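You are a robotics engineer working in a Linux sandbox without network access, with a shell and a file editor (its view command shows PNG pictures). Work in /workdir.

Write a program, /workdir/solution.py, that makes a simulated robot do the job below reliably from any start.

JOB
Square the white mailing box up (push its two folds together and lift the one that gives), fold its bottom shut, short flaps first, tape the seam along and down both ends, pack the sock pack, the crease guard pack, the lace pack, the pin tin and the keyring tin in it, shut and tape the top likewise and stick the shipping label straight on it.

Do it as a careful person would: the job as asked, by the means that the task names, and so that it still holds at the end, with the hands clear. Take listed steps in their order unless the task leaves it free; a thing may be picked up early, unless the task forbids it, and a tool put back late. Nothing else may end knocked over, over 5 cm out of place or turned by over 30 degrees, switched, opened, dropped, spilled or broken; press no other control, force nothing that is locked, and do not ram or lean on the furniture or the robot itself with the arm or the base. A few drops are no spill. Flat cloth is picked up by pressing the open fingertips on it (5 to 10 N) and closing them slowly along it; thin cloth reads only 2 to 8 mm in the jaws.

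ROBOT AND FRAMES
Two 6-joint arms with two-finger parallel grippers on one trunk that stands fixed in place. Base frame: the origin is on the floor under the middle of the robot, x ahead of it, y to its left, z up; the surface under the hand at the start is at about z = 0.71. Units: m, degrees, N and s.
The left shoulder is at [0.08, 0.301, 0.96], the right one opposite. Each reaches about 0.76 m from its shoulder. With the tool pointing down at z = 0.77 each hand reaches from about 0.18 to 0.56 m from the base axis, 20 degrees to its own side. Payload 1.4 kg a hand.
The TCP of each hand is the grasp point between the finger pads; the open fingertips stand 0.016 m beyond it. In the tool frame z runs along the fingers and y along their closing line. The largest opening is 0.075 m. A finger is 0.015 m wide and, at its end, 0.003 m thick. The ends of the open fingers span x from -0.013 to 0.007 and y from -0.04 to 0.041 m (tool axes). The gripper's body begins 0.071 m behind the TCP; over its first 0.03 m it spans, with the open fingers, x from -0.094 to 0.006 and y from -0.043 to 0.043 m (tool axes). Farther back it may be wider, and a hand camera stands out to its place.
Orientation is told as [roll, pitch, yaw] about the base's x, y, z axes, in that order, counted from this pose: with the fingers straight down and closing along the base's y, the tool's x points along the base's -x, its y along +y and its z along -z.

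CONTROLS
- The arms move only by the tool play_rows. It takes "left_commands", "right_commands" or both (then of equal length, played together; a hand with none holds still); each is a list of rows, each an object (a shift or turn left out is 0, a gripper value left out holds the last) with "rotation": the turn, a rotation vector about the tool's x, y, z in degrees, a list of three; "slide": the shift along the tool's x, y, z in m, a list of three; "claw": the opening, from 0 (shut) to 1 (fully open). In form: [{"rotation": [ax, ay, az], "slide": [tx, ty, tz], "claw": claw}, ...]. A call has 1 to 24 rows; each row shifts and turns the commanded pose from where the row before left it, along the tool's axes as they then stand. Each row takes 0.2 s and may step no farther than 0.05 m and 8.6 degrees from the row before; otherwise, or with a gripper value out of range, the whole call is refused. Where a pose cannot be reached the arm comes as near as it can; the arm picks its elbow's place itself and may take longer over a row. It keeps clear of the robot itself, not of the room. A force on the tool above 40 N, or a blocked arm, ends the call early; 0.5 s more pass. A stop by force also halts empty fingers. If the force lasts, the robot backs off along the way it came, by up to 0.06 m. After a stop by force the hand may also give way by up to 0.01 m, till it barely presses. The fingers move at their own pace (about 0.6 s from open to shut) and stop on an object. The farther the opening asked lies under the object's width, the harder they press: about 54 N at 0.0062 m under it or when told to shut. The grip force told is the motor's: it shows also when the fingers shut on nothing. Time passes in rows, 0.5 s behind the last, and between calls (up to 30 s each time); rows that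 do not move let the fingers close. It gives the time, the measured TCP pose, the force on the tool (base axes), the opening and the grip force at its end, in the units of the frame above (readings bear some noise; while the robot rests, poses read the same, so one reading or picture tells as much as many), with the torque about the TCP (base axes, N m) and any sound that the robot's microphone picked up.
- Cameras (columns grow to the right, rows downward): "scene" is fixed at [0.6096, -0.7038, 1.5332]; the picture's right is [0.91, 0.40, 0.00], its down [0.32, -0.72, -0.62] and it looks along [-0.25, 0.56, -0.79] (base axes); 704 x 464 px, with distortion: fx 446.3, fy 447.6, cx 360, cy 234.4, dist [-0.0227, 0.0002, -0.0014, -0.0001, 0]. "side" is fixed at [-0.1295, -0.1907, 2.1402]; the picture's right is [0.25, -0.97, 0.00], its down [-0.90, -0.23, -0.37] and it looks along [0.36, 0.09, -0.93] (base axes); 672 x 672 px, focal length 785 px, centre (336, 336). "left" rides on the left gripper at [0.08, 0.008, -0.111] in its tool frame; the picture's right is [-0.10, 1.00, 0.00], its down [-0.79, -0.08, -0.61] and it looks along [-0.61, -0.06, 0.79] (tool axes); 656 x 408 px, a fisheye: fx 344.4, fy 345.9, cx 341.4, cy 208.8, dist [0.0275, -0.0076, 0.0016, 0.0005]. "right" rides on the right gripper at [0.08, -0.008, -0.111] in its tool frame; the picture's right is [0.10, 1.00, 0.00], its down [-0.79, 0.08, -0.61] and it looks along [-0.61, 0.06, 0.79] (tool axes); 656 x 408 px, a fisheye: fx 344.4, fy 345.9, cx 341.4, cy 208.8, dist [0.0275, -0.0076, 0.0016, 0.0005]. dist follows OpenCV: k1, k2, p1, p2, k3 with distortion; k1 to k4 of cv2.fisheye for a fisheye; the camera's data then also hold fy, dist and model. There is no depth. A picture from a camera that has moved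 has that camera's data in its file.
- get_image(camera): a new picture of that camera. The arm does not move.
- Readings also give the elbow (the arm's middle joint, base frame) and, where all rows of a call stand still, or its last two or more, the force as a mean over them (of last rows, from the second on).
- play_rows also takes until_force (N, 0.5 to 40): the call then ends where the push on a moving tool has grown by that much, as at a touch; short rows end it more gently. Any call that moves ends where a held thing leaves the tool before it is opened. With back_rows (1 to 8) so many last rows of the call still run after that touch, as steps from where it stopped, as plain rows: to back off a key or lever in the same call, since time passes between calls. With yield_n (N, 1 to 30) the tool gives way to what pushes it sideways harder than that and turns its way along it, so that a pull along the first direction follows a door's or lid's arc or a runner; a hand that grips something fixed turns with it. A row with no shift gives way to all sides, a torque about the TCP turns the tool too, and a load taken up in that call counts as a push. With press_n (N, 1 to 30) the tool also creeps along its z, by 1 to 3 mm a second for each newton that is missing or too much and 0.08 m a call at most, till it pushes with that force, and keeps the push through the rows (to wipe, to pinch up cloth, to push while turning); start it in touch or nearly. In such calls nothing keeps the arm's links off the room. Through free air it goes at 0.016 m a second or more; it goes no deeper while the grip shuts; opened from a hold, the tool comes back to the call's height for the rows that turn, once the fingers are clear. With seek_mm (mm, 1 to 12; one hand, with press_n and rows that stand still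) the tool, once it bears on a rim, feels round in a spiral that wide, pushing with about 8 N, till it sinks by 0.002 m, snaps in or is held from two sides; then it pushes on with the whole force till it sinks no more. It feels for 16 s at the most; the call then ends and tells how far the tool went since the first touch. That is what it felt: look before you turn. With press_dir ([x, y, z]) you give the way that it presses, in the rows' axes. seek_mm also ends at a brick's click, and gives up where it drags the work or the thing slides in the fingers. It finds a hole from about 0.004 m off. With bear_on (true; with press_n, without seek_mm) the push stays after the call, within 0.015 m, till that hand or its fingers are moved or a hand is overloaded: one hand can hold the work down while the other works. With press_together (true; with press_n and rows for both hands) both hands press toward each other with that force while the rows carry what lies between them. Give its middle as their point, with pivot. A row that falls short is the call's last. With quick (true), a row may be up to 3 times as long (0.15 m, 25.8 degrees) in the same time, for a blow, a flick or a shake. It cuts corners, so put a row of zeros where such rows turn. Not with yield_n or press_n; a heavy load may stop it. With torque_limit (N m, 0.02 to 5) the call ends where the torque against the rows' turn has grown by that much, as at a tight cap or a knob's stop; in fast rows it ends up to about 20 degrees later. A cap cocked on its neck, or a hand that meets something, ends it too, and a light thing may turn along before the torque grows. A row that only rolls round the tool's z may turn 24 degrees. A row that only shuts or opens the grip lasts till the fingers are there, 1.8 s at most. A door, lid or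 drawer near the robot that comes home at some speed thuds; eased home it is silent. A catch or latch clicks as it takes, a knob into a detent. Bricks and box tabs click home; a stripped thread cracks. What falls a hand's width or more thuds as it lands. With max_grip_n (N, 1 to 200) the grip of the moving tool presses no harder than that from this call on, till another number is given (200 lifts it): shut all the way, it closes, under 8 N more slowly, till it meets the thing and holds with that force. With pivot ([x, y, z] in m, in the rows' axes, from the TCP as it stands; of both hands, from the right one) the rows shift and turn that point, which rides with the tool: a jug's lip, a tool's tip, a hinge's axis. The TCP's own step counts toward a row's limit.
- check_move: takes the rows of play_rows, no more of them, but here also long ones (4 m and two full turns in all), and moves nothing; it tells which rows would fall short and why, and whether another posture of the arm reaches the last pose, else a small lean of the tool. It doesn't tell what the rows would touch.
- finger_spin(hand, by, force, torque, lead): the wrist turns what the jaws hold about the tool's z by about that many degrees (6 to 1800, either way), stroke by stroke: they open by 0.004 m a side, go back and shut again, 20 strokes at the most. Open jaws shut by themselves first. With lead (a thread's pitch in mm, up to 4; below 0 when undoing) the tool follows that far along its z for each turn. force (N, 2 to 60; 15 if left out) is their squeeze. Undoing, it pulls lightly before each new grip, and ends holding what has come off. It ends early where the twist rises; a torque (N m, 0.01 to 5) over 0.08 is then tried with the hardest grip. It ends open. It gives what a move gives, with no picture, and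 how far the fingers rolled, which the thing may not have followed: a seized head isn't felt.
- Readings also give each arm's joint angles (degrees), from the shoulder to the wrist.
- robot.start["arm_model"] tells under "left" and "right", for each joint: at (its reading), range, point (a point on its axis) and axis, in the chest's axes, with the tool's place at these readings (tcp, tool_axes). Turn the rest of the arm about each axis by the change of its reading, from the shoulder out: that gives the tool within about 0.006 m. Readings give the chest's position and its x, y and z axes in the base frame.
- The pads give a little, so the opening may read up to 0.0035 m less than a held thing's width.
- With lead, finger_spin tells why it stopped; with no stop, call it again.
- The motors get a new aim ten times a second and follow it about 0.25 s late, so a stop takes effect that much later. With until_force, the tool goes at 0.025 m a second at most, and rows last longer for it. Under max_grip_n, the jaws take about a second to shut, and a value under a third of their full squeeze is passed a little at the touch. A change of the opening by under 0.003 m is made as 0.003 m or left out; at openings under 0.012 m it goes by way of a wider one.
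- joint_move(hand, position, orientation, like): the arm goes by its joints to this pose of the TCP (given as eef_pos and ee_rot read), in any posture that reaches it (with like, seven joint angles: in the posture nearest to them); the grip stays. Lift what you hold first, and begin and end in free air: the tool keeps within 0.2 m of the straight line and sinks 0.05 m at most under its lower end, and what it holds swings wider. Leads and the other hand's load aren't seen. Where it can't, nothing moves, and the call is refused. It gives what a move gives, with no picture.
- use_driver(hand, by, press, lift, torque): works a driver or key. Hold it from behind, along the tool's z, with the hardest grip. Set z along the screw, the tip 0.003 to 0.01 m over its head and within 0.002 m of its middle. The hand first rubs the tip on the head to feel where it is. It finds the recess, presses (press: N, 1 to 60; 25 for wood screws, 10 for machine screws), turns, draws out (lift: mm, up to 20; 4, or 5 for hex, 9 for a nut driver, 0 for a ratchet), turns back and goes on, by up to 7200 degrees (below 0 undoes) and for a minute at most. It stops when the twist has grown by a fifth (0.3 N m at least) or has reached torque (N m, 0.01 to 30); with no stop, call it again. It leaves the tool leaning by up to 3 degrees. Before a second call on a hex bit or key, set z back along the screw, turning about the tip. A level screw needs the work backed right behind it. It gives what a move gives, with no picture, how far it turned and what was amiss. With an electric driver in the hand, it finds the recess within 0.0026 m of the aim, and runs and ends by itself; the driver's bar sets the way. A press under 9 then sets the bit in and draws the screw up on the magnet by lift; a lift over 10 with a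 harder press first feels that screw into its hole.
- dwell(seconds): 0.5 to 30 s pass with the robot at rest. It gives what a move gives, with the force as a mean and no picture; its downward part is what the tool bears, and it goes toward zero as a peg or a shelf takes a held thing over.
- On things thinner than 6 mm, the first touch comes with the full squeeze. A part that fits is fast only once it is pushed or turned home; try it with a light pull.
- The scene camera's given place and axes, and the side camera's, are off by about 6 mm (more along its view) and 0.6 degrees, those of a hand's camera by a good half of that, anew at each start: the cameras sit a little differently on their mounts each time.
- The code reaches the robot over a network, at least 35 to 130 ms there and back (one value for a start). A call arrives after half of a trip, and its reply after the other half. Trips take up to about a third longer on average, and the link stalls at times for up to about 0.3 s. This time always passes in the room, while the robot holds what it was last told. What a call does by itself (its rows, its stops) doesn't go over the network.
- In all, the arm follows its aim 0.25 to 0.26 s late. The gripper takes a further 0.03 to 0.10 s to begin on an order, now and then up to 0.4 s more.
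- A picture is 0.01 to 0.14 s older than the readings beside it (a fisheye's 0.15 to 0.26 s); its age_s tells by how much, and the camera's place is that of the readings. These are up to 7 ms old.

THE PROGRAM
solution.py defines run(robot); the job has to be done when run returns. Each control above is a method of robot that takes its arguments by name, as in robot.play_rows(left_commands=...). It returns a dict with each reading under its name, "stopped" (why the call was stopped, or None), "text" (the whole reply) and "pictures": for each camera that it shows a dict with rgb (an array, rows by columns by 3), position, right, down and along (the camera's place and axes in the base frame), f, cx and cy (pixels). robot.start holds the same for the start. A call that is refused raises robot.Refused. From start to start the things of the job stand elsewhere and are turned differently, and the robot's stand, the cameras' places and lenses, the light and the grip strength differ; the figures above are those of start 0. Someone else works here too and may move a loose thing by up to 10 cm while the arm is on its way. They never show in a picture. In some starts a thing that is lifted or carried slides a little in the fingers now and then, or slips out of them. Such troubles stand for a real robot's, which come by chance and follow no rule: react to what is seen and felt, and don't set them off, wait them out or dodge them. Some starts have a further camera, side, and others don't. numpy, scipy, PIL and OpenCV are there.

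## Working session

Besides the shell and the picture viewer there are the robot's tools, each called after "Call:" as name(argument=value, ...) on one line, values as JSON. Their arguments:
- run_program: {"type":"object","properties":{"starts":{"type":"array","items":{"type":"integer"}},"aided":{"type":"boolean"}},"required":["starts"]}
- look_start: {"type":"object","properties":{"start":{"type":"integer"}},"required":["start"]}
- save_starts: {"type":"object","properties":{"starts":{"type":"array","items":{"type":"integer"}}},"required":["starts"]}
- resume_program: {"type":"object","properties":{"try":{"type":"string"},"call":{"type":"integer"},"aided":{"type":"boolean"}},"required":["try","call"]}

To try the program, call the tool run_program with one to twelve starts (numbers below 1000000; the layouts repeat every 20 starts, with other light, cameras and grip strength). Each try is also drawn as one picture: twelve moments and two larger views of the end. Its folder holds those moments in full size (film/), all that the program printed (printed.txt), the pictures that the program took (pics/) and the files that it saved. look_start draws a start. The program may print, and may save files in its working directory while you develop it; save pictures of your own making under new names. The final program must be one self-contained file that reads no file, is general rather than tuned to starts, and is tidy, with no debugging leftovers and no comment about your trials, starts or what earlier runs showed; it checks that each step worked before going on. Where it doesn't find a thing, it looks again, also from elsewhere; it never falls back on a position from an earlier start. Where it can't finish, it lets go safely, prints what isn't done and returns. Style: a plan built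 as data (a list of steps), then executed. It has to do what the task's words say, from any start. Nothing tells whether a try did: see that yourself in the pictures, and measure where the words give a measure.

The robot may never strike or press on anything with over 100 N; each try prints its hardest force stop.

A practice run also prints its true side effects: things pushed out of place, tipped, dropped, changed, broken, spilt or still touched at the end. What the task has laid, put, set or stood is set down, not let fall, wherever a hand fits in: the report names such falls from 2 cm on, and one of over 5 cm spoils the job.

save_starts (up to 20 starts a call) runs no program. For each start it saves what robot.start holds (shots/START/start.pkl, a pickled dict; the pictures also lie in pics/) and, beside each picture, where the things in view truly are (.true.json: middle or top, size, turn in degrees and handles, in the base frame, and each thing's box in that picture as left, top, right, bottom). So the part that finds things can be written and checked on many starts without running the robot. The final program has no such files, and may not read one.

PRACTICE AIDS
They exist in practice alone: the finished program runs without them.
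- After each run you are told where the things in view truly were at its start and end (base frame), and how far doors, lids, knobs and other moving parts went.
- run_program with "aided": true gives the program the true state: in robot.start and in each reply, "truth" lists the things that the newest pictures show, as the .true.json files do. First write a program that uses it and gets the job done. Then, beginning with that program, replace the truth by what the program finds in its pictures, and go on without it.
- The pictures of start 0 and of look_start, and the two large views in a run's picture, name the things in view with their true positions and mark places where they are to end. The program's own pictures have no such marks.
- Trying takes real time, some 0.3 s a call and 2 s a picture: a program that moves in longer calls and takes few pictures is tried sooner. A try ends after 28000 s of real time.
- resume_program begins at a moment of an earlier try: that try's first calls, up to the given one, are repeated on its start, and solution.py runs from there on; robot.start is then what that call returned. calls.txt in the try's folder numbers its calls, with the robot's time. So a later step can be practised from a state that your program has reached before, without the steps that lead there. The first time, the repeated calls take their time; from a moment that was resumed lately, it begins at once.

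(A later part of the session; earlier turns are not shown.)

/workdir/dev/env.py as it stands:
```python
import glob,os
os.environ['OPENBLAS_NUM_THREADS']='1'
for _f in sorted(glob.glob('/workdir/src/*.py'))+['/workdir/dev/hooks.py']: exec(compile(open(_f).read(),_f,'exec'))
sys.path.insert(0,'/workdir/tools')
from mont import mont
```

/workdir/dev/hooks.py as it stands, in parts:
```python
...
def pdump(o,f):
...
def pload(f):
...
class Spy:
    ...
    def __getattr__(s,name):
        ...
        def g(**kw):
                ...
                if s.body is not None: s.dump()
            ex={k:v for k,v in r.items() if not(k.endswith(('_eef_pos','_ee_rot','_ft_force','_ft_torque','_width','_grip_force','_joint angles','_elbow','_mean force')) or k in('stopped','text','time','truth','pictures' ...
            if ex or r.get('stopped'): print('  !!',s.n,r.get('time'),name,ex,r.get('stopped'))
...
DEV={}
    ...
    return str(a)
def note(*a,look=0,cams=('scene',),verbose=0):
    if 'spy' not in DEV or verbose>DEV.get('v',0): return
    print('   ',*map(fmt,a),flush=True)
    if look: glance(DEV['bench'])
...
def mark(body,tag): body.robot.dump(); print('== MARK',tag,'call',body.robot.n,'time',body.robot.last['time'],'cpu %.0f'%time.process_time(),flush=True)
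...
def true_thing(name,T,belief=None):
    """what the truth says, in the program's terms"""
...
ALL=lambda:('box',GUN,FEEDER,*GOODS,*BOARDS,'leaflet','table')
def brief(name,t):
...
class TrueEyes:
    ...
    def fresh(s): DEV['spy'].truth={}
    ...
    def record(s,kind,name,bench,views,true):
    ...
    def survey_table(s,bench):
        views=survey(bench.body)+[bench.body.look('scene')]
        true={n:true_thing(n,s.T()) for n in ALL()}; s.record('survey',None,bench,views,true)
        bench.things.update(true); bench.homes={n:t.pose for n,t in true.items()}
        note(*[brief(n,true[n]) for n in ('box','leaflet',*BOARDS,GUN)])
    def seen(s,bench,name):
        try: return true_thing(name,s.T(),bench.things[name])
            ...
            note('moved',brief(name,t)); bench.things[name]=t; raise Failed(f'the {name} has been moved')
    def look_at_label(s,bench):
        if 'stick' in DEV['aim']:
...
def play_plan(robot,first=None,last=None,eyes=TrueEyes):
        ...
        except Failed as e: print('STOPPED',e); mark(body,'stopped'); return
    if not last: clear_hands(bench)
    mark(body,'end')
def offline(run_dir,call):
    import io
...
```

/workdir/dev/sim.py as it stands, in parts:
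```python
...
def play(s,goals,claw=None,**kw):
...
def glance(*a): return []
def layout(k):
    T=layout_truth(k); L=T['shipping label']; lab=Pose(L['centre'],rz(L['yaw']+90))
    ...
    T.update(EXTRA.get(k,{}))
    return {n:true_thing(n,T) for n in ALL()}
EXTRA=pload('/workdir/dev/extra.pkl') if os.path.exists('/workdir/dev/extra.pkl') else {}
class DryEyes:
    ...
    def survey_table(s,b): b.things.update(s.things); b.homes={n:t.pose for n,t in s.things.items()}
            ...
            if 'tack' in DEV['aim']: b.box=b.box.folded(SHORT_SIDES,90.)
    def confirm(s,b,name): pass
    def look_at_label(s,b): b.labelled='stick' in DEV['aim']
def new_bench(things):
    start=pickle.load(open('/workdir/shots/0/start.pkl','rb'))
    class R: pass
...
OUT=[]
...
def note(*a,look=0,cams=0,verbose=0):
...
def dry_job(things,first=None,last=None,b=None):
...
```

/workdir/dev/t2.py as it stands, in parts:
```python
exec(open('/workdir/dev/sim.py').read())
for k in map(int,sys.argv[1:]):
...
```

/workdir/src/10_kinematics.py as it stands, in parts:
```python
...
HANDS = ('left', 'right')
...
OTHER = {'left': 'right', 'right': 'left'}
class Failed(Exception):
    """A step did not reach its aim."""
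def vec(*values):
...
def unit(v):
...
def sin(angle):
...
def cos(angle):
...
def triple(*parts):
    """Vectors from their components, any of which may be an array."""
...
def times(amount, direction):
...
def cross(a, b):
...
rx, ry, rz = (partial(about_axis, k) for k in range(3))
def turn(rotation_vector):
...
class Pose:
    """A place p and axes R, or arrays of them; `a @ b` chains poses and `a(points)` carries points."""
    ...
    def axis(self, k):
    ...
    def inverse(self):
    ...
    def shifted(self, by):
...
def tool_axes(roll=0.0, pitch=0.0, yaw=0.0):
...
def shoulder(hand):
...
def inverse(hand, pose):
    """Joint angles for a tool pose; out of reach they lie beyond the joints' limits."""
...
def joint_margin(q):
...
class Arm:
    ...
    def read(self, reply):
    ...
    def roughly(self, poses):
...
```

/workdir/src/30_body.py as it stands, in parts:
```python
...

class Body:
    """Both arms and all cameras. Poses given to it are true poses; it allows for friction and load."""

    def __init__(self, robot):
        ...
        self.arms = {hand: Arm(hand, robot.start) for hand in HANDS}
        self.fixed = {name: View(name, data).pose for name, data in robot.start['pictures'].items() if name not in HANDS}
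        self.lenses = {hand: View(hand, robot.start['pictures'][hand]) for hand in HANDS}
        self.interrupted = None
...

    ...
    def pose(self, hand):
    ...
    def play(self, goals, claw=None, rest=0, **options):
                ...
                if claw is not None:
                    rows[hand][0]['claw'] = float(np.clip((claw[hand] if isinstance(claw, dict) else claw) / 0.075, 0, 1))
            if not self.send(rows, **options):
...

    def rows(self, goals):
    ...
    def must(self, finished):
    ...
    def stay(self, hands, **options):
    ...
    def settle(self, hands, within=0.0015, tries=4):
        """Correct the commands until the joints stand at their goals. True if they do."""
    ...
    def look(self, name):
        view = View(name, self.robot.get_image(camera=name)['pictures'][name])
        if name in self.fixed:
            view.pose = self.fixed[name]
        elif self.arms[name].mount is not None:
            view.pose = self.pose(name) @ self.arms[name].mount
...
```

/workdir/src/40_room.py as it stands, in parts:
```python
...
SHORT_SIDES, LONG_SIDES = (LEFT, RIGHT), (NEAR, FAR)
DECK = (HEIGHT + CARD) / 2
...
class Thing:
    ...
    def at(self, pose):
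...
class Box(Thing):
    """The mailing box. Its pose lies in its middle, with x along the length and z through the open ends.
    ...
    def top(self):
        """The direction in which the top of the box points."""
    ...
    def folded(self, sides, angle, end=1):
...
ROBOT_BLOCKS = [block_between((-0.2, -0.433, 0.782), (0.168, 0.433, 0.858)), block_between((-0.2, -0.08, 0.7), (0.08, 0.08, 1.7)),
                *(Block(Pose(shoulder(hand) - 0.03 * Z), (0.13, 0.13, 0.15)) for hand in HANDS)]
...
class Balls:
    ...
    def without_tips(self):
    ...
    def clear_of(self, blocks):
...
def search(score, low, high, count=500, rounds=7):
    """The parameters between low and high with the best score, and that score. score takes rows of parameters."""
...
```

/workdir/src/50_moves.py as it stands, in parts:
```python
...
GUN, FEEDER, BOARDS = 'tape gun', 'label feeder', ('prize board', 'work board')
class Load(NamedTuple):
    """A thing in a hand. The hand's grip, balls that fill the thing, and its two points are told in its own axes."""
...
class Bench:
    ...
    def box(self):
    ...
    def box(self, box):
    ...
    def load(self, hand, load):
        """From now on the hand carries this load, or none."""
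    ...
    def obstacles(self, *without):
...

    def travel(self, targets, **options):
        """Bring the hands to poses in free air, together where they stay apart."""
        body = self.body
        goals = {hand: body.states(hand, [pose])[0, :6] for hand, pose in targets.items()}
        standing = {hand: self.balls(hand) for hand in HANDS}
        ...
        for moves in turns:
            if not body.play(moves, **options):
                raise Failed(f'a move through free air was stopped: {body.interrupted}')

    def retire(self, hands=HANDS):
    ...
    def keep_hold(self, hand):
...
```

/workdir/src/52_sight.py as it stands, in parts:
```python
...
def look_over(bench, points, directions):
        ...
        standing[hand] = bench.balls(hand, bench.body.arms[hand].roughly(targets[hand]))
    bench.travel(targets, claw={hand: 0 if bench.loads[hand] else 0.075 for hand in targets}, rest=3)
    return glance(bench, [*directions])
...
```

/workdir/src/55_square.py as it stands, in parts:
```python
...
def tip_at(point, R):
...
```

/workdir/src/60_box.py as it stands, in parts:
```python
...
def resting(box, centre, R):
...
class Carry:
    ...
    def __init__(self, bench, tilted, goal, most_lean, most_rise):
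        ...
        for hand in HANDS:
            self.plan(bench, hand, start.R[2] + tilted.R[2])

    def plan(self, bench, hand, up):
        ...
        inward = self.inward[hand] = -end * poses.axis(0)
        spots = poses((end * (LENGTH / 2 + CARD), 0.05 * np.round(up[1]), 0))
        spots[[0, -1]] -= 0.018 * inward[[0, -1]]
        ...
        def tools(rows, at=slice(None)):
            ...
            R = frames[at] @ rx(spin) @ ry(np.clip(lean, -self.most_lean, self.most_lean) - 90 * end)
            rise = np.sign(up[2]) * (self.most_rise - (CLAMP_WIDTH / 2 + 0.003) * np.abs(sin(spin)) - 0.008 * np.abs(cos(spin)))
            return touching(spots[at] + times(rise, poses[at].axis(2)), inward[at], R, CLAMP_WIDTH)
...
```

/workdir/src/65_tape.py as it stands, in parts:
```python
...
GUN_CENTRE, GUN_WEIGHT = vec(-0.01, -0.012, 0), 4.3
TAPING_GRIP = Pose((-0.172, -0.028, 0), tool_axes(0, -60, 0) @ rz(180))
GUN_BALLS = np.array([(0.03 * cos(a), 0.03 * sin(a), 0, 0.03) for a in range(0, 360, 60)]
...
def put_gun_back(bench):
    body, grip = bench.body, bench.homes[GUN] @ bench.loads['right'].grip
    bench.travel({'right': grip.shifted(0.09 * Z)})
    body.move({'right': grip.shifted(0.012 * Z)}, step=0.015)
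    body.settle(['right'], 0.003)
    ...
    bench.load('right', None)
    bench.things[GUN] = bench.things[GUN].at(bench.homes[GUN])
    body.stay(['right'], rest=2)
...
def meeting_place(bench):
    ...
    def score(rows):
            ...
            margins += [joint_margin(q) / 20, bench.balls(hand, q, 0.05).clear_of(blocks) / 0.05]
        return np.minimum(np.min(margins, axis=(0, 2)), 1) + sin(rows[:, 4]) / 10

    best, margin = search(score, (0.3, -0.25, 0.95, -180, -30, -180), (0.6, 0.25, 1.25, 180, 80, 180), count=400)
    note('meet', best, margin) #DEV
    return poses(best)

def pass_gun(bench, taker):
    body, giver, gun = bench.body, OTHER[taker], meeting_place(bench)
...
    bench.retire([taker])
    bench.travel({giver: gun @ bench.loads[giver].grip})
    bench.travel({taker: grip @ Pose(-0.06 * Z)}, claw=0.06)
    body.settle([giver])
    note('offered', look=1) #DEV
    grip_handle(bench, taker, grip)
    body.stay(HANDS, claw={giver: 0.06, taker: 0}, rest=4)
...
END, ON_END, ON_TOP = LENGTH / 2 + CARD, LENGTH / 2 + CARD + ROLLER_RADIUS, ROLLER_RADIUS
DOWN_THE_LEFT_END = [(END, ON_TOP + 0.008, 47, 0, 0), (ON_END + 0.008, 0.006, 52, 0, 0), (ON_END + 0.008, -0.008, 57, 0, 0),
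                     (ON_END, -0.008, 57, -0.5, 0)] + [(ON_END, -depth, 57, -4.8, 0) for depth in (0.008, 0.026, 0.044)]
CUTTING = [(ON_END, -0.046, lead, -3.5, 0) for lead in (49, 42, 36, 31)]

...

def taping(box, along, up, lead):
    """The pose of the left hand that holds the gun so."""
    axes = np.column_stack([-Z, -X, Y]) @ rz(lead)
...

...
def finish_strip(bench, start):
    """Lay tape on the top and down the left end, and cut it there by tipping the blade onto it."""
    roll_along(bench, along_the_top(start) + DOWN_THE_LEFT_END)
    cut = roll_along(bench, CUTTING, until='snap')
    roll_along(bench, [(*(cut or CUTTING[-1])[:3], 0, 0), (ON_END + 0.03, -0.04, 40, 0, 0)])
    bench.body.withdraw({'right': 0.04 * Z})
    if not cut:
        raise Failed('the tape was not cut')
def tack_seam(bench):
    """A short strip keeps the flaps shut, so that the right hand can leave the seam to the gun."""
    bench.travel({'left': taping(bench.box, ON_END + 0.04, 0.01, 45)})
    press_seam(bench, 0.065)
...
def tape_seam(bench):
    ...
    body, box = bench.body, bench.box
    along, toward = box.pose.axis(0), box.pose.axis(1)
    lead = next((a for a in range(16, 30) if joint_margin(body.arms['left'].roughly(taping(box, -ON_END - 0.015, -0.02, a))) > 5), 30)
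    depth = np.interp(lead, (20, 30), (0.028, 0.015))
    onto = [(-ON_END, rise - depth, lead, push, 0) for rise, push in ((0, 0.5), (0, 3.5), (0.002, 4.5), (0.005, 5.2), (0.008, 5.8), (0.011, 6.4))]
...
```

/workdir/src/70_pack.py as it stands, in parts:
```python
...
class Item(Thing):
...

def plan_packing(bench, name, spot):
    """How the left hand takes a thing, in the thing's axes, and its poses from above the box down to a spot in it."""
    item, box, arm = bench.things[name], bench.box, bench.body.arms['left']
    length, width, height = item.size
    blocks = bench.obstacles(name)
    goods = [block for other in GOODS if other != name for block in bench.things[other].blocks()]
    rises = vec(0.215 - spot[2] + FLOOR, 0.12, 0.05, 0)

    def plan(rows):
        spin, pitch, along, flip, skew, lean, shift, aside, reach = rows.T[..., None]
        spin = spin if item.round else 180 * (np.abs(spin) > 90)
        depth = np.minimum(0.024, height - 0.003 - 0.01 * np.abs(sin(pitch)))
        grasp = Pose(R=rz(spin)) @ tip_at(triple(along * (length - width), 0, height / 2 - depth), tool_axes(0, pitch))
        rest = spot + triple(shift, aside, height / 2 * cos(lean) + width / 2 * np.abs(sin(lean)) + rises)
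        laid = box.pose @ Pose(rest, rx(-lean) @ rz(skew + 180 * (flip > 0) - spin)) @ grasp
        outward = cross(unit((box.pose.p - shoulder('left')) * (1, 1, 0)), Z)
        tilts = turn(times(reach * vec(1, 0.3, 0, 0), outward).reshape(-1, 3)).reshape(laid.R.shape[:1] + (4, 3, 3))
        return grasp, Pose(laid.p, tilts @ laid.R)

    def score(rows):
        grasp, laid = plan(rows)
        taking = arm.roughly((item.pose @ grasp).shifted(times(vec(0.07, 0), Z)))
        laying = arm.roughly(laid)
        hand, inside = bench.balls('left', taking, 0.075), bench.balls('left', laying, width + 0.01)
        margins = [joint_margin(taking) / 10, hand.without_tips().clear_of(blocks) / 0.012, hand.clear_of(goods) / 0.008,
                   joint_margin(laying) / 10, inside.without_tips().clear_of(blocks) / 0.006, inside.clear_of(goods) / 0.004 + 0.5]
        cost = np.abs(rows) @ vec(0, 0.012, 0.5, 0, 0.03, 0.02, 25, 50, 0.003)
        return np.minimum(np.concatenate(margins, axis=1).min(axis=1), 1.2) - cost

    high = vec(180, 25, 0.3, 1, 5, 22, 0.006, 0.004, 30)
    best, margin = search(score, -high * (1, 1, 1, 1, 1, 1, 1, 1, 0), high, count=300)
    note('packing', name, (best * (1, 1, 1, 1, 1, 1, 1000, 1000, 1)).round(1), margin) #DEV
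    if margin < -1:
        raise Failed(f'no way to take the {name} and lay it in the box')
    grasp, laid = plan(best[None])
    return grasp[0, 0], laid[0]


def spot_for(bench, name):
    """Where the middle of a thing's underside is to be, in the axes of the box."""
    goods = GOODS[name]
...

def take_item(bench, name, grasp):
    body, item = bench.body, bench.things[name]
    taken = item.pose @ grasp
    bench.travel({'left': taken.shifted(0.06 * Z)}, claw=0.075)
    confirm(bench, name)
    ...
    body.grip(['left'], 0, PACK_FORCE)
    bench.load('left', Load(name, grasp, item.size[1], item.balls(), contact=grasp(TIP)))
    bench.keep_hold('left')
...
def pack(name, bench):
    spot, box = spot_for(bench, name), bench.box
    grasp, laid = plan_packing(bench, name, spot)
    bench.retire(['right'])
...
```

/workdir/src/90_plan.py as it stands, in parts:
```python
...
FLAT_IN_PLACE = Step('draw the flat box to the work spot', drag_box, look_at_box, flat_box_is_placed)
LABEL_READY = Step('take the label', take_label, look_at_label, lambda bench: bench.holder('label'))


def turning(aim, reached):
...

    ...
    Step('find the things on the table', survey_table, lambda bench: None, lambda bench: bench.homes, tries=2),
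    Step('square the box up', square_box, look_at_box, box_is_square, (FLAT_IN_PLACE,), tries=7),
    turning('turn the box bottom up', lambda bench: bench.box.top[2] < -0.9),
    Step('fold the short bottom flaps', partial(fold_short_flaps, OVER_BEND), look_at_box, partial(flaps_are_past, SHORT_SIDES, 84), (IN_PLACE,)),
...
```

View /workdir/view/a.png

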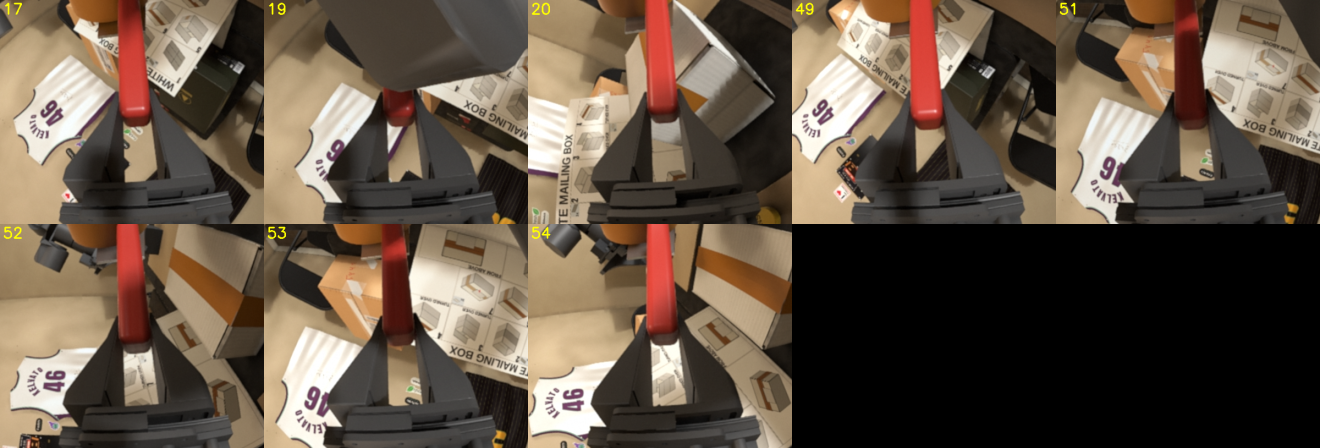

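```bash
cd /workdir; python3 - <<'E'
p='src/60_box.py'; s=open(p).read()
s=s.replace("self.plan(bench, hand, start.R[2] + tilted.R[2])","self.plan(bench, hand, np.clip(start.R[2].round() + tilted.R[2].round(), -1, 1))")
s=s.replace("0.05 * np.round(up[1])","0.05 * up[1]").replace("np.sign(up[2]) * (self.most_rise","up[2] * (self.most_rise")
open(p,'w').write(s)

p='src/90_plan.py'; s=open(p).read()
s=s.replace("LABEL_READY =","SQUARE = Step('square the box up', square_box, look_at_box, box_is_square, (FLAT_IN_PLACE,), tries=7)\nLABEL_READY =")
s=s.replace("    Step('square the box up', square_box, look_at_box, box_is_square, (FLAT_IN_PLACE,), tries=7),\n","    SQUARE,\n")
s=s.replace("def turning(aim, reached):\n    return Step(aim, roll_box, look_at_box, reached, tries=6)","def turning(aim, reached, *needs):\n    return Step(aim, roll_box, look_at_box, reached, needs, tries=6)")
s=s.replace("lambda bench: bench.box.top[2] < -0.9),","lambda bench: bench.box.top[2] < -0.9, SQUARE),")
open(p,'w').write(s)

p='src/50_moves.py'; s=open(p).read()
s=s.replace('''    def travel(self, targets, **options):
        """Bring the hands to poses in free air, together where they stay apart."""
        body = self.body
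''','''    def travel(self, targets, claw=None, rest=0):
        """Bring the hands to poses in free air, together where they stay apart. Fingers shut first and open last."""
        body = self.body
        wanted = {hand: 0 if self.loads[hand] else body.arms[hand].width if claw is None else for_hand(claw, hand) for hand in targets}
        narrow = {hand: min(width, body.arms[hand].width) for hand, width in wanted.items()}
        for hand, width in narrow.items():
            body.arms[hand].width = width
''')
s=s.replace('''            if not body.play(moves, **options):
                raise Failed(f'a move through free air was stopped: {body.interrupted}')
''','''            body.must(body.play(moves, claw=None if claw is None else narrow, rest=rest * (wanted == narrow)))
        if wanted != narrow:
            body.stay(targets, claw=wanted, rest=3)
''')
open(p,'w').write(s)

p='src/30_body.py'; s=open(p).read()
s=s.replace("float(np.clip((claw[hand] if isinstance(claw, dict) else claw) / 0.075, 0, 1))","float(np.clip(for_hand(claw, hand) / 0.075, 0, 1))")
s=s.replace("class Body:",'''def for_hand(value, hand):
    return value[hand] if isinstance(value, dict) else value


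class Body:''')
s=s.replace("        self.fixed = {name: View(name, data).pose for name, data in robot.start['pictures'].items() if name not in HANDS}\n","")
s=s.replace("""        if name in self.fixed:
            view.pose = self.fixed[name]
        elif self.arms[name].mount is not None:""","""        if name in HANDS and self.arms[name].mount is not None:""")
open(p,'w').write(s)

p='src/52_sight.py'; s=open(p).read()
s=s.replace("claw={hand: 0 if bench.loads[hand] else 0.075 for hand in targets}, rest=3)","claw=0.075, rest=3)")
open(p,'w').write(s)

p='src/65_tape.py'; s=open(p).read()
s=s.replace("TAPING_GRIP = Pose((-0.172,","TAPING_GRIP = Pose((-0.17,")
s=s.replace('''def taping(box, along, up, lead):
    """The pose of the left hand that holds the gun so."""
    axes = np.column_stack([-Z, -X, Y]) @ rz(lead)
    return box.pose @ Pose(triple(along, 0, DECK + up), axes) @ Pose(-ROLLER) @ TAPING_GRIP''','''def taping(bench, along, up, lead):
    """The pose of the left hand that holds the gun so."""
    axes = np.column_stack([-Z, -X, Y]) @ rz(lead)
    return bench.box.pose @ Pose(triple(along, 0, DECK + up), axes) @ Pose(-ROLLER) @ bench.loads['left'].grip''')
s=s.replace("taping(box,","taping(bench,").replace("taping(bench.box,","taping(bench,")
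s=s.replace("""(ON_END + 0.008, 0.006, 52, 0, 0), (ON_END + 0.008, -0.008, 57, 0, 0),
                     (ON_END, -0.008, 57, -0.5, 0)] + [(ON_END, -depth, 57, -4.8, 0) for depth in (0.008, 0.026, 0.044)]""","""(ON_END + 0.008, 0.004, 52, 0, 0), (ON_END + 0.008, -0.016, 57, 0, 0),
                     (ON_END, -0.018, 57, -0.5, 0)] + [(ON_END, -depth, 57, -4.8, 0) for depth in (0.022, 0.034, 0.046)]""")
s=s.replace("CUTTING = [(ON_END, -0.046,","CUTTING = [(ON_END, -0.048,")
s=s.replace("""    roll_along(bench, along_the_top(start) + DOWN_THE_LEFT_END)
""","""    try:
        roll_along(bench, along_the_top(start) + DOWN_THE_LEFT_END)
    except Failed:
        roll_along(bench, DOWN_THE_LEFT_END)
""")
s=s.replace("""    bench.travel({'left': taping(bench, ON_END + 0.04, 0.01, 45)})
""","""    bench.travel({'left': taping(bench, ON_END + 0.04, 0.01, 45)}, rest=2)
    look_at_grip(bench, 'left')
""")
s=s.replace("""    along, toward = box.pose.axis(0), box.pose.axis(1)
    lead =""","""    along, toward = box.pose.axis(0), box.pose.axis(1)
    look_at_grip(bench, 'left')
    lead =""")
s=s.replace("""    body, giver, gun = bench.body, OTHER[taker], meeting_place(bench)
    grip = gun @ gun_grip(bench, taker)
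    bench.retire([taker])
    bench.travel({giver: gun @ bench.loads[giver].grip})
    bench.travel({taker: grip @ Pose(-0.06 * Z)}, claw=0.06)
    body.settle([giver])
    note('offered', look=1) #DEV
""","""    body, giver = bench.body, OTHER[taker]
    bench.retire([taker])
    bench.travel({giver: meeting_place(bench) @ bench.loads[giver].grip})
    body.settle([giver])
    look_at_grip(bench, giver)
    grip = body.pose(giver) @ bench.loads[giver].grip.inverse() @ gun_grip(bench, taker)
    bench.travel({taker: grip @ Pose(-0.06 * Z)}, claw=0.06)
""")
s=s.replace("""    body, grip = bench.body, bench.homes[GUN] @ bench.loads['right'].grip
    bench.travel({'right': grip.shifted(0.09 * Z)})
""","""    body, home = bench.body, bench.homes[GUN]
    bench.travel({'right': (home @ bench.loads['right'].grip).shifted(0.09 * Z)}, rest=2)
    look_at_grip(bench, 'right')
    grip = home @ bench.loads['right'].grip
""").replace("bench.things[GUN].at(bench.homes[GUN])","bench.things[GUN].at(home)")
s=s.replace("+ sin(rows[:, 4]) / 10","+ sin(rows[:, 4]) / 10 - (rows[:, 2] - 1) / 2")
s=s.replace("    note('meet', best, margin) #DEV\n","    note('meet', best, margin, verbose=1) #DEV\n")
open(p,'w').write(s)
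open('src/53_find.py','a').write("def look_at_grip(bench, hand): return DEV['eyes'].look_at_grip(bench, hand)\n")

p='dev/hooks.py'; s=open(p).read()
s=s.replace("or k=='stops so far')","or k in('stops so far','head pan, tilt'))")
s=s.replace("        true={n:true_thing(n,s.T()) for n in ALL()}","""        T=s.T(); known=pload('/workdir/dev/layout_T.pkl'); far=lambda K:sum(np.linalg.norm(np.subtract(K[n]['centre'],T[n]['centre'])) for n in('box','sock pack','shipping label','lace pack') if n in T and n in K)
        DEV['spy'].truth={**min(known,key=far),**T}
        true={n:true_thing(n,s.T()) for n in ALL()}""")
s=s.replace("        note(*[brief(n,true[n]) for n in ('box','leaflet',*BOARDS,GUN)])\n","")
s=s.replace("    def look_at_label(s,bench):","""    def look_at_grip(s,bench,hand):
        bench.keep_hold(hand); s.fresh(); views=[bench.body.look(hand)]; t=s.T().get('red tape gun'); l=bench.loads[hand]; d=None
        if t: d=(bench.body.pose(hand)@l.grip.inverse()).inverse()(np.array(t['centre']))-(-.0366,-.0099,0)
        s.record('grip',hand,bench,views,d)
        if t: note('grip',hand,(d*1000).round(),t.get('tilt')); bench.load(hand,l._replace(grip=Pose(-d[0]*X)@l.grip))
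    def look_at_label(s,bench):""")
s=s.replace("def note(*a,look=0,cams=('scene',),verbose=0):\n    if 'spy' not in DEV or verbose>DEV.get('v',0): return","def note(*a,look=0,cams=('scene',),verbose=0):\n    if 'spy' in DEV: print(DEV['spy'].n,*map(fmt,a),file=open('notes.txt','a'))\n    if 'spy' not in DEV or verbose>DEV.get('v',0) or a[0] in('posture','clamp','packing') and a[-1]>0: return")
s=s.replace("    if not last: clear_hands(bench)\n    mark(body,'end')","    if not last: clear_hands(bench)\n    mark(body,'end'); print('.\\n'*0,end='')")
open(p,'w').write(s)
p='dev/sim.py'; s=open(p).read()
s=s.replace("    def confirm(s,b,name): pass\n","    def confirm(s,b,name): pass\n    def look_at_grip(s,b,h): pass\n")
s=s.replace("    return {n:true_thing(n,T) for n in ALL()}","    return T if raw else {n:true_thing(n,T) for n in ALL()}").replace("def layout(k):","def layout(k,raw=False):")
open(p,'w').write(s)
E
cat dev/layouts.py | cut -c1-220; grep -n "fixed" src/*.py; python3 - <<'E'
exec(open('/workdir/dev/sim.py').read())
SH={0:(0,0),1:(0,-.05),2:(0,.05),3:(.15,-.05),4:(0,.05),5:(0,-.1),6:(.1,.05),7:(.15,-.1),8:(0,.05),9:(.1,.05),10:(.05,-.1),11:(.15,0),12:(-.05,.1),13:(0,-.1),14:(0,-.05),15:(.1,-.05),16:(0,.05),17:(.15,.05),18:(.05,.1),19:(.05,.1)}
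K=[layout(k,True) for k in range(20)]
for k,T in enumerate(K):
    c=T['mailing box leaflet']['centre']; assert np.allclose(c[:2],(.603+SH[k][0],.03+SH[k][1])),(k,c)
pdump(K,'/workdir/dev/layout_T.pkl')
E
sed -i 's/taping(box,/taping(b,/g' dev/t15.py dev/t16.py; time python3 dev/t2.py 1 & python3 dev/t2.py 11 > /tmp/o2; wait; cat /tmp/o2
```

```text
import json,glob
ITEMS=('sock pack','crease guard pack','lace pack','pin tin','keyring tin')
def layout_truth(k):
    T={}
    for f in sorted(glob.glob(f'/workdir/shots/{k}/pics/*.true.json')):
        d=json.load(open(f)); d=d if isinstance(d,list) else d.get('things',d)
        for t in d: T[t['name'].replace('white mailing ','')]=t
    return T
== 1 flat 0.345 -0.101 88 spot 0.365 -0.020 88 robot 1052 s, 512 calls, cpu 120 ['draw']
turn the box top up: jl 4
   pack the crease guard pack| packing crease guard pack [161.8   0.3   0.1   0.9   0.3  16.1   0.4  -3.8  21.1] -0.4207
pack the lace pack: kl17@0.80 6
   pack the keyring tin| packing keyring tin [11.8 -9.5  0.   0.4  0.2 17.9 -0.8  0.3 -0. ] -0.003816
   apart -5 in achieve>_tape_seam>tape_seam>move>follow
   apart -5 in achieve>_tape_seam>tape_seam>settle>stay
tape the top seam: apart -5 kr21@0.90 6
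pack the sock pack: no way to take the sock pack and lay it in the box
== 11 flat 0.408 -0.084 90 spot 0.415 0.007 91 robot 479 s, 226 calls, cpu 66 ['draw']
fold the long bottom flaps: jr 2
   pack the sock pack| packing sock pack [-5.5 14.4 -0.1 -0.1 -0.2 -0.  -1.5  0.   4.3] -2.157
STOPPED could not pack the sock pack
real	2m2.773s
user	1m42.607s
sys	0m17.683s
```

```bash
cd /workdir; python3 - <<'E'
p='src/70_pack.py'; s=open(p).read()
i,j=s.index('def plan_packing'),s.index('def spot_for')
s=s[:i]+'''def plan_packing(bench, name, spot):
    """The left hand's grasp in a thing's axes, the thing's pose once it is grasped, and the hand's poses down to a spot in the box.

    The hand reaches a far thing only at a slant; the shutting fingers then tip that thing on its edge."""
    item, box, arm = bench.things[name], bench.box, bench.body.arms['left']
    length, width, height = item.size
    blocks = bench.obstacles(name)
    goods = [block for other in GOODS if other != name for block in bench.things[other].blocks()]
    rises = vec(0.215 - spot[2] + FLOOR, 0.12, 0.05, 0)

    def on_edge(angle):
        return height / 2 * cos(angle) + width / 2 * np.abs(sin(angle))

    def plan(rows):
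        spin, pitch, slant, along, flip, skew, lean, shift, aside, reach = rows.T[..., None]
        spin = spin if item.round else 180 * (np.abs(spin) > 90)
        slant = np.sign(slant) * np.maximum(np.abs(slant) - 10, 0) * (not item.round)
        depth = np.minimum(0.024 + 0.02 * np.abs(sin(slant)), height - 0.003 - 0.01 * np.abs(sin(pitch)) - 0.012 * np.abs(sin(slant)))
        grasp = Pose(R=rz(spin)) @ tip_at(triple(along * (length - width), 0, height / 2 - depth), tool_axes(0, pitch))
        held = item.pose @ Pose(triple(0, 0, on_edge(slant) - height / 2), rx(slant))
        laid = box.pose @ Pose(spot + triple(shift, aside, on_edge(lean) + rises), rx(-lean) @ rz(skew + 180 * (flip > 0) - spin)) @ grasp
        outward = cross(unit((box.pose.p - shoulder('left')) * (1, 1, 0)), Z)
        tilts = turn(times(reach * vec(1, 0.3, 0, 0), outward).reshape(-1, 3)).reshape(laid.R.shape[:1] + (4, 3, 3))
        return grasp, held, Pose(laid.p, tilts @ laid.R)

    def score(rows):
        grasp, held, laid = plan(rows)
        taking, laying = arm.roughly((held @ grasp).shifted(times(vec(0.07, 0), Z))), arm.roughly(laid)
        hand, inside = bench.balls('left', taking, opening(item)), bench.balls('left', laying, width + 0.01)
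        margins = [joint_margin(taking) / 10, hand.without_tips().clear_of(blocks) / 0.012, hand.clear_of(goods) / 0.008,
                   hand.clear_of(ROBOT_BLOCKS) / 0.012 - 0.9,
                   joint_margin(laying) / 10, inside.without_tips().clear_of(blocks) / 0.006, inside.clear_of(goods) / 0.004 + 0.5]
        cost = np.abs(rows) @ vec(0, 0.012, 0.015, 0.5, 0, 0.03, 0.02, 25, 50, 0.003)
        return np.minimum(np.concatenate(margins, axis=1).min(axis=1), 1.2) - cost

    high = vec(180, 25, 38, 0.3, 1, 5, 22, 0.006, 0.004, 35)
    best, margin = search(score, np.r_[-high[:-1], 0], high, count=400, rounds=9)
    note('packing', name, (best * (1, 1, 1, 1, 1, 1, 1, 1000, 1000, 1)).round(1), margin) #DEV
    if margin < -1.5:
        raise Failed(f'no way to take the {name} and lay it in the box')
    grasp, held, laid = plan(best[None])
    return grasp[0, 0], held[0, 0], laid[0]


def opening(item):
    return min(item.size[1] + 0.025, 0.075)


'''+s[j:]
s=s.replace('''def take_item(bench, name, grasp):
    body, item = bench.body, bench.things[name]
    taken = item.pose @ grasp
    bench.travel({'left': taken.shifted(0.06 * Z)}, claw=0.075)''','''def take_item(bench, name, grasp, held):
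    body, item, taken = bench.body, bench.things[name], held @ grasp
    bench.travel({'left': taken.shifted(0.06 * Z)}, claw=opening(item))''')
s=s.replace("    bench.load('left', Load(name, grasp,","    bench.things[name] = item.at(held)\n    bench.load('left', Load(name, grasp,")
s=s.replace("grasp, laid = plan_packing(bench, name, spot)","grasp, held, laid = plan_packing(bench, name, spot)").replace("take_item(bench, name, grasp)\n","take_item(bench, name, grasp, held)\n")
open(p,'w').write(s)
E
cat > dev/t18.py <<'E'
exec(open('/workdir/dev/sim.py').read())
def note(*a,**k):
    if a[0]=='packing': OUT.append('%s[%s] %.1f'%(a[1].split()[0],' '.join('%.0f'%v for v in a[2][[1,2,6,9]]),a[3]))
for k in map(int,sys.argv[1:]):
    th=layout(k); b=new_bench(th); DryEyes(th).survey_table(b); box=Box(Pose()).folded(SHORT_SIDES+LONG_SIDES,90.,-1); s=work_spot(b,box); b.box=box.at(resting(box,s.p,s.R))
    dry_job(th,'pack the sock','pack the keyring',b); print(k,' '.join(o.replace('pack the ','') for o in OUT),flush=True)
E
python3 dev/t18.py 0 1 3 5 6 7 9 & python3 dev/t18.py 10 11 12 14 15 17 18 > /tmp/o2; wait; cat /tmp/o2
```

```text
0 sock[-4 0 -8 7] 0.5 crease[0 -0 15 27] -0.3 lace[3 -0 -10 18] 0.6 pin[-2 0 16 5] 0.2 keyring[-10 0 18 24] 0.0
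1 sock[-2 -0 -8 24] 0.3 crease[3 -0 14 4] -0.2 lace[2 -19 -11 22] 0.3 pin[-4 0 16 2] 0.3 keyring[-9 -0 16 22] 0.1
3 sock[-1 -0 -6 18] 0.3 crease[0 0 15 25] -0.6 lace[1 0 -7 28] 0.5 pin[5 -0 16 8] 0.0 keyring[-10 -0 16 15] -0.1
5 sock[-5 -2 -7 9] 0.3 crease[2 0 15 24] -0.4 lace[1 -0 -10 27] 0.6 pin[-0 0 17 12] 0.2 keyring[-5 8 17 28] -0.6
6 sock[-3 -0 -6 20] 0.3 crease[1 0 16 24] -0.4 crease guard pack: jl 3 lace[2 0 -7 21] 0.6 pin[-2 -0 17 1] -0.0 keyring[-10 0 16 15] -0.0
7 sock[-1 0 -4 23] -0.2 crease[1 0 15 20] -0.5 lace[-17 -0 -10 18] 0.6 pin[-0 0 17 33] 0.0 keyring[-10 0 17 8] -0.0
9 sock[-5 0 -7 22] 0.3 crease[1 0 16 22] -0.5 lace[3 0 -7 22] 0.7 pin[-2 -0 17 4] -0.0 keyring[-13 0 18 22] -0.1
10 sock[-3 -0 -8 19] 0.4 crease[1 0 15 22] -0.2 lace[2 -0 -11 27] 0.6 pin[-2 1 16 27] -0.1 keyring[-6 -1 14 34] -0.7
11 sock[0 15 -7 24] 0.0 crease[0 -0 15 3] -0.2 lace[4 -0 -9 25] 0.6 pin[-4 0 16 9] 0.2 keyring[-10 -0 17 16] 0.0
12 sock[-19 0 -7 20] 0.3 crease[-0 0 16 22] -0.5 lace[2 -14 -8 9] 0.6 pin[-2 -0 18 20] 0.1 keyring[-6 1 14 16] -0.8 keyring tin: kl16@0.80 2 kl16@0.85 3 kl28@0.85 4
14 sock[-3 -0 -6 20] 0.3 crease[2 0 16 27] -0.5 lace[3 0 -8 20] 0.6 pin[-1 -0 18 25] 0.1 keyring[-9 -0 17 15] -0.1 keyring tin: jl 0
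15 sock[-19 -0 -6 25] 0.3 crease[1 0 15 0] -0.6 lace[-0 -0 -8 20] 0.6 pin[-3 -0 16 4] 0.0 keyring[-10 -0 17 4] -0.0
17 sock[-0 19 -7 33] 0.0 crease[-0 1 16 32] -0.3 lace[5 0 -9 24] 0.6 pin[-6 0 15 7] 0.1 keyring[-8 0 17 21] -0.0
18 sock[-2 0 -8 22] 0.4 crease[2 0 14 0] -0.1 lace[-0 16 -11 24] 0.4 pin[-2 0 16 0] 0.3 keyring[-11 -0 17 14] 0.2
```

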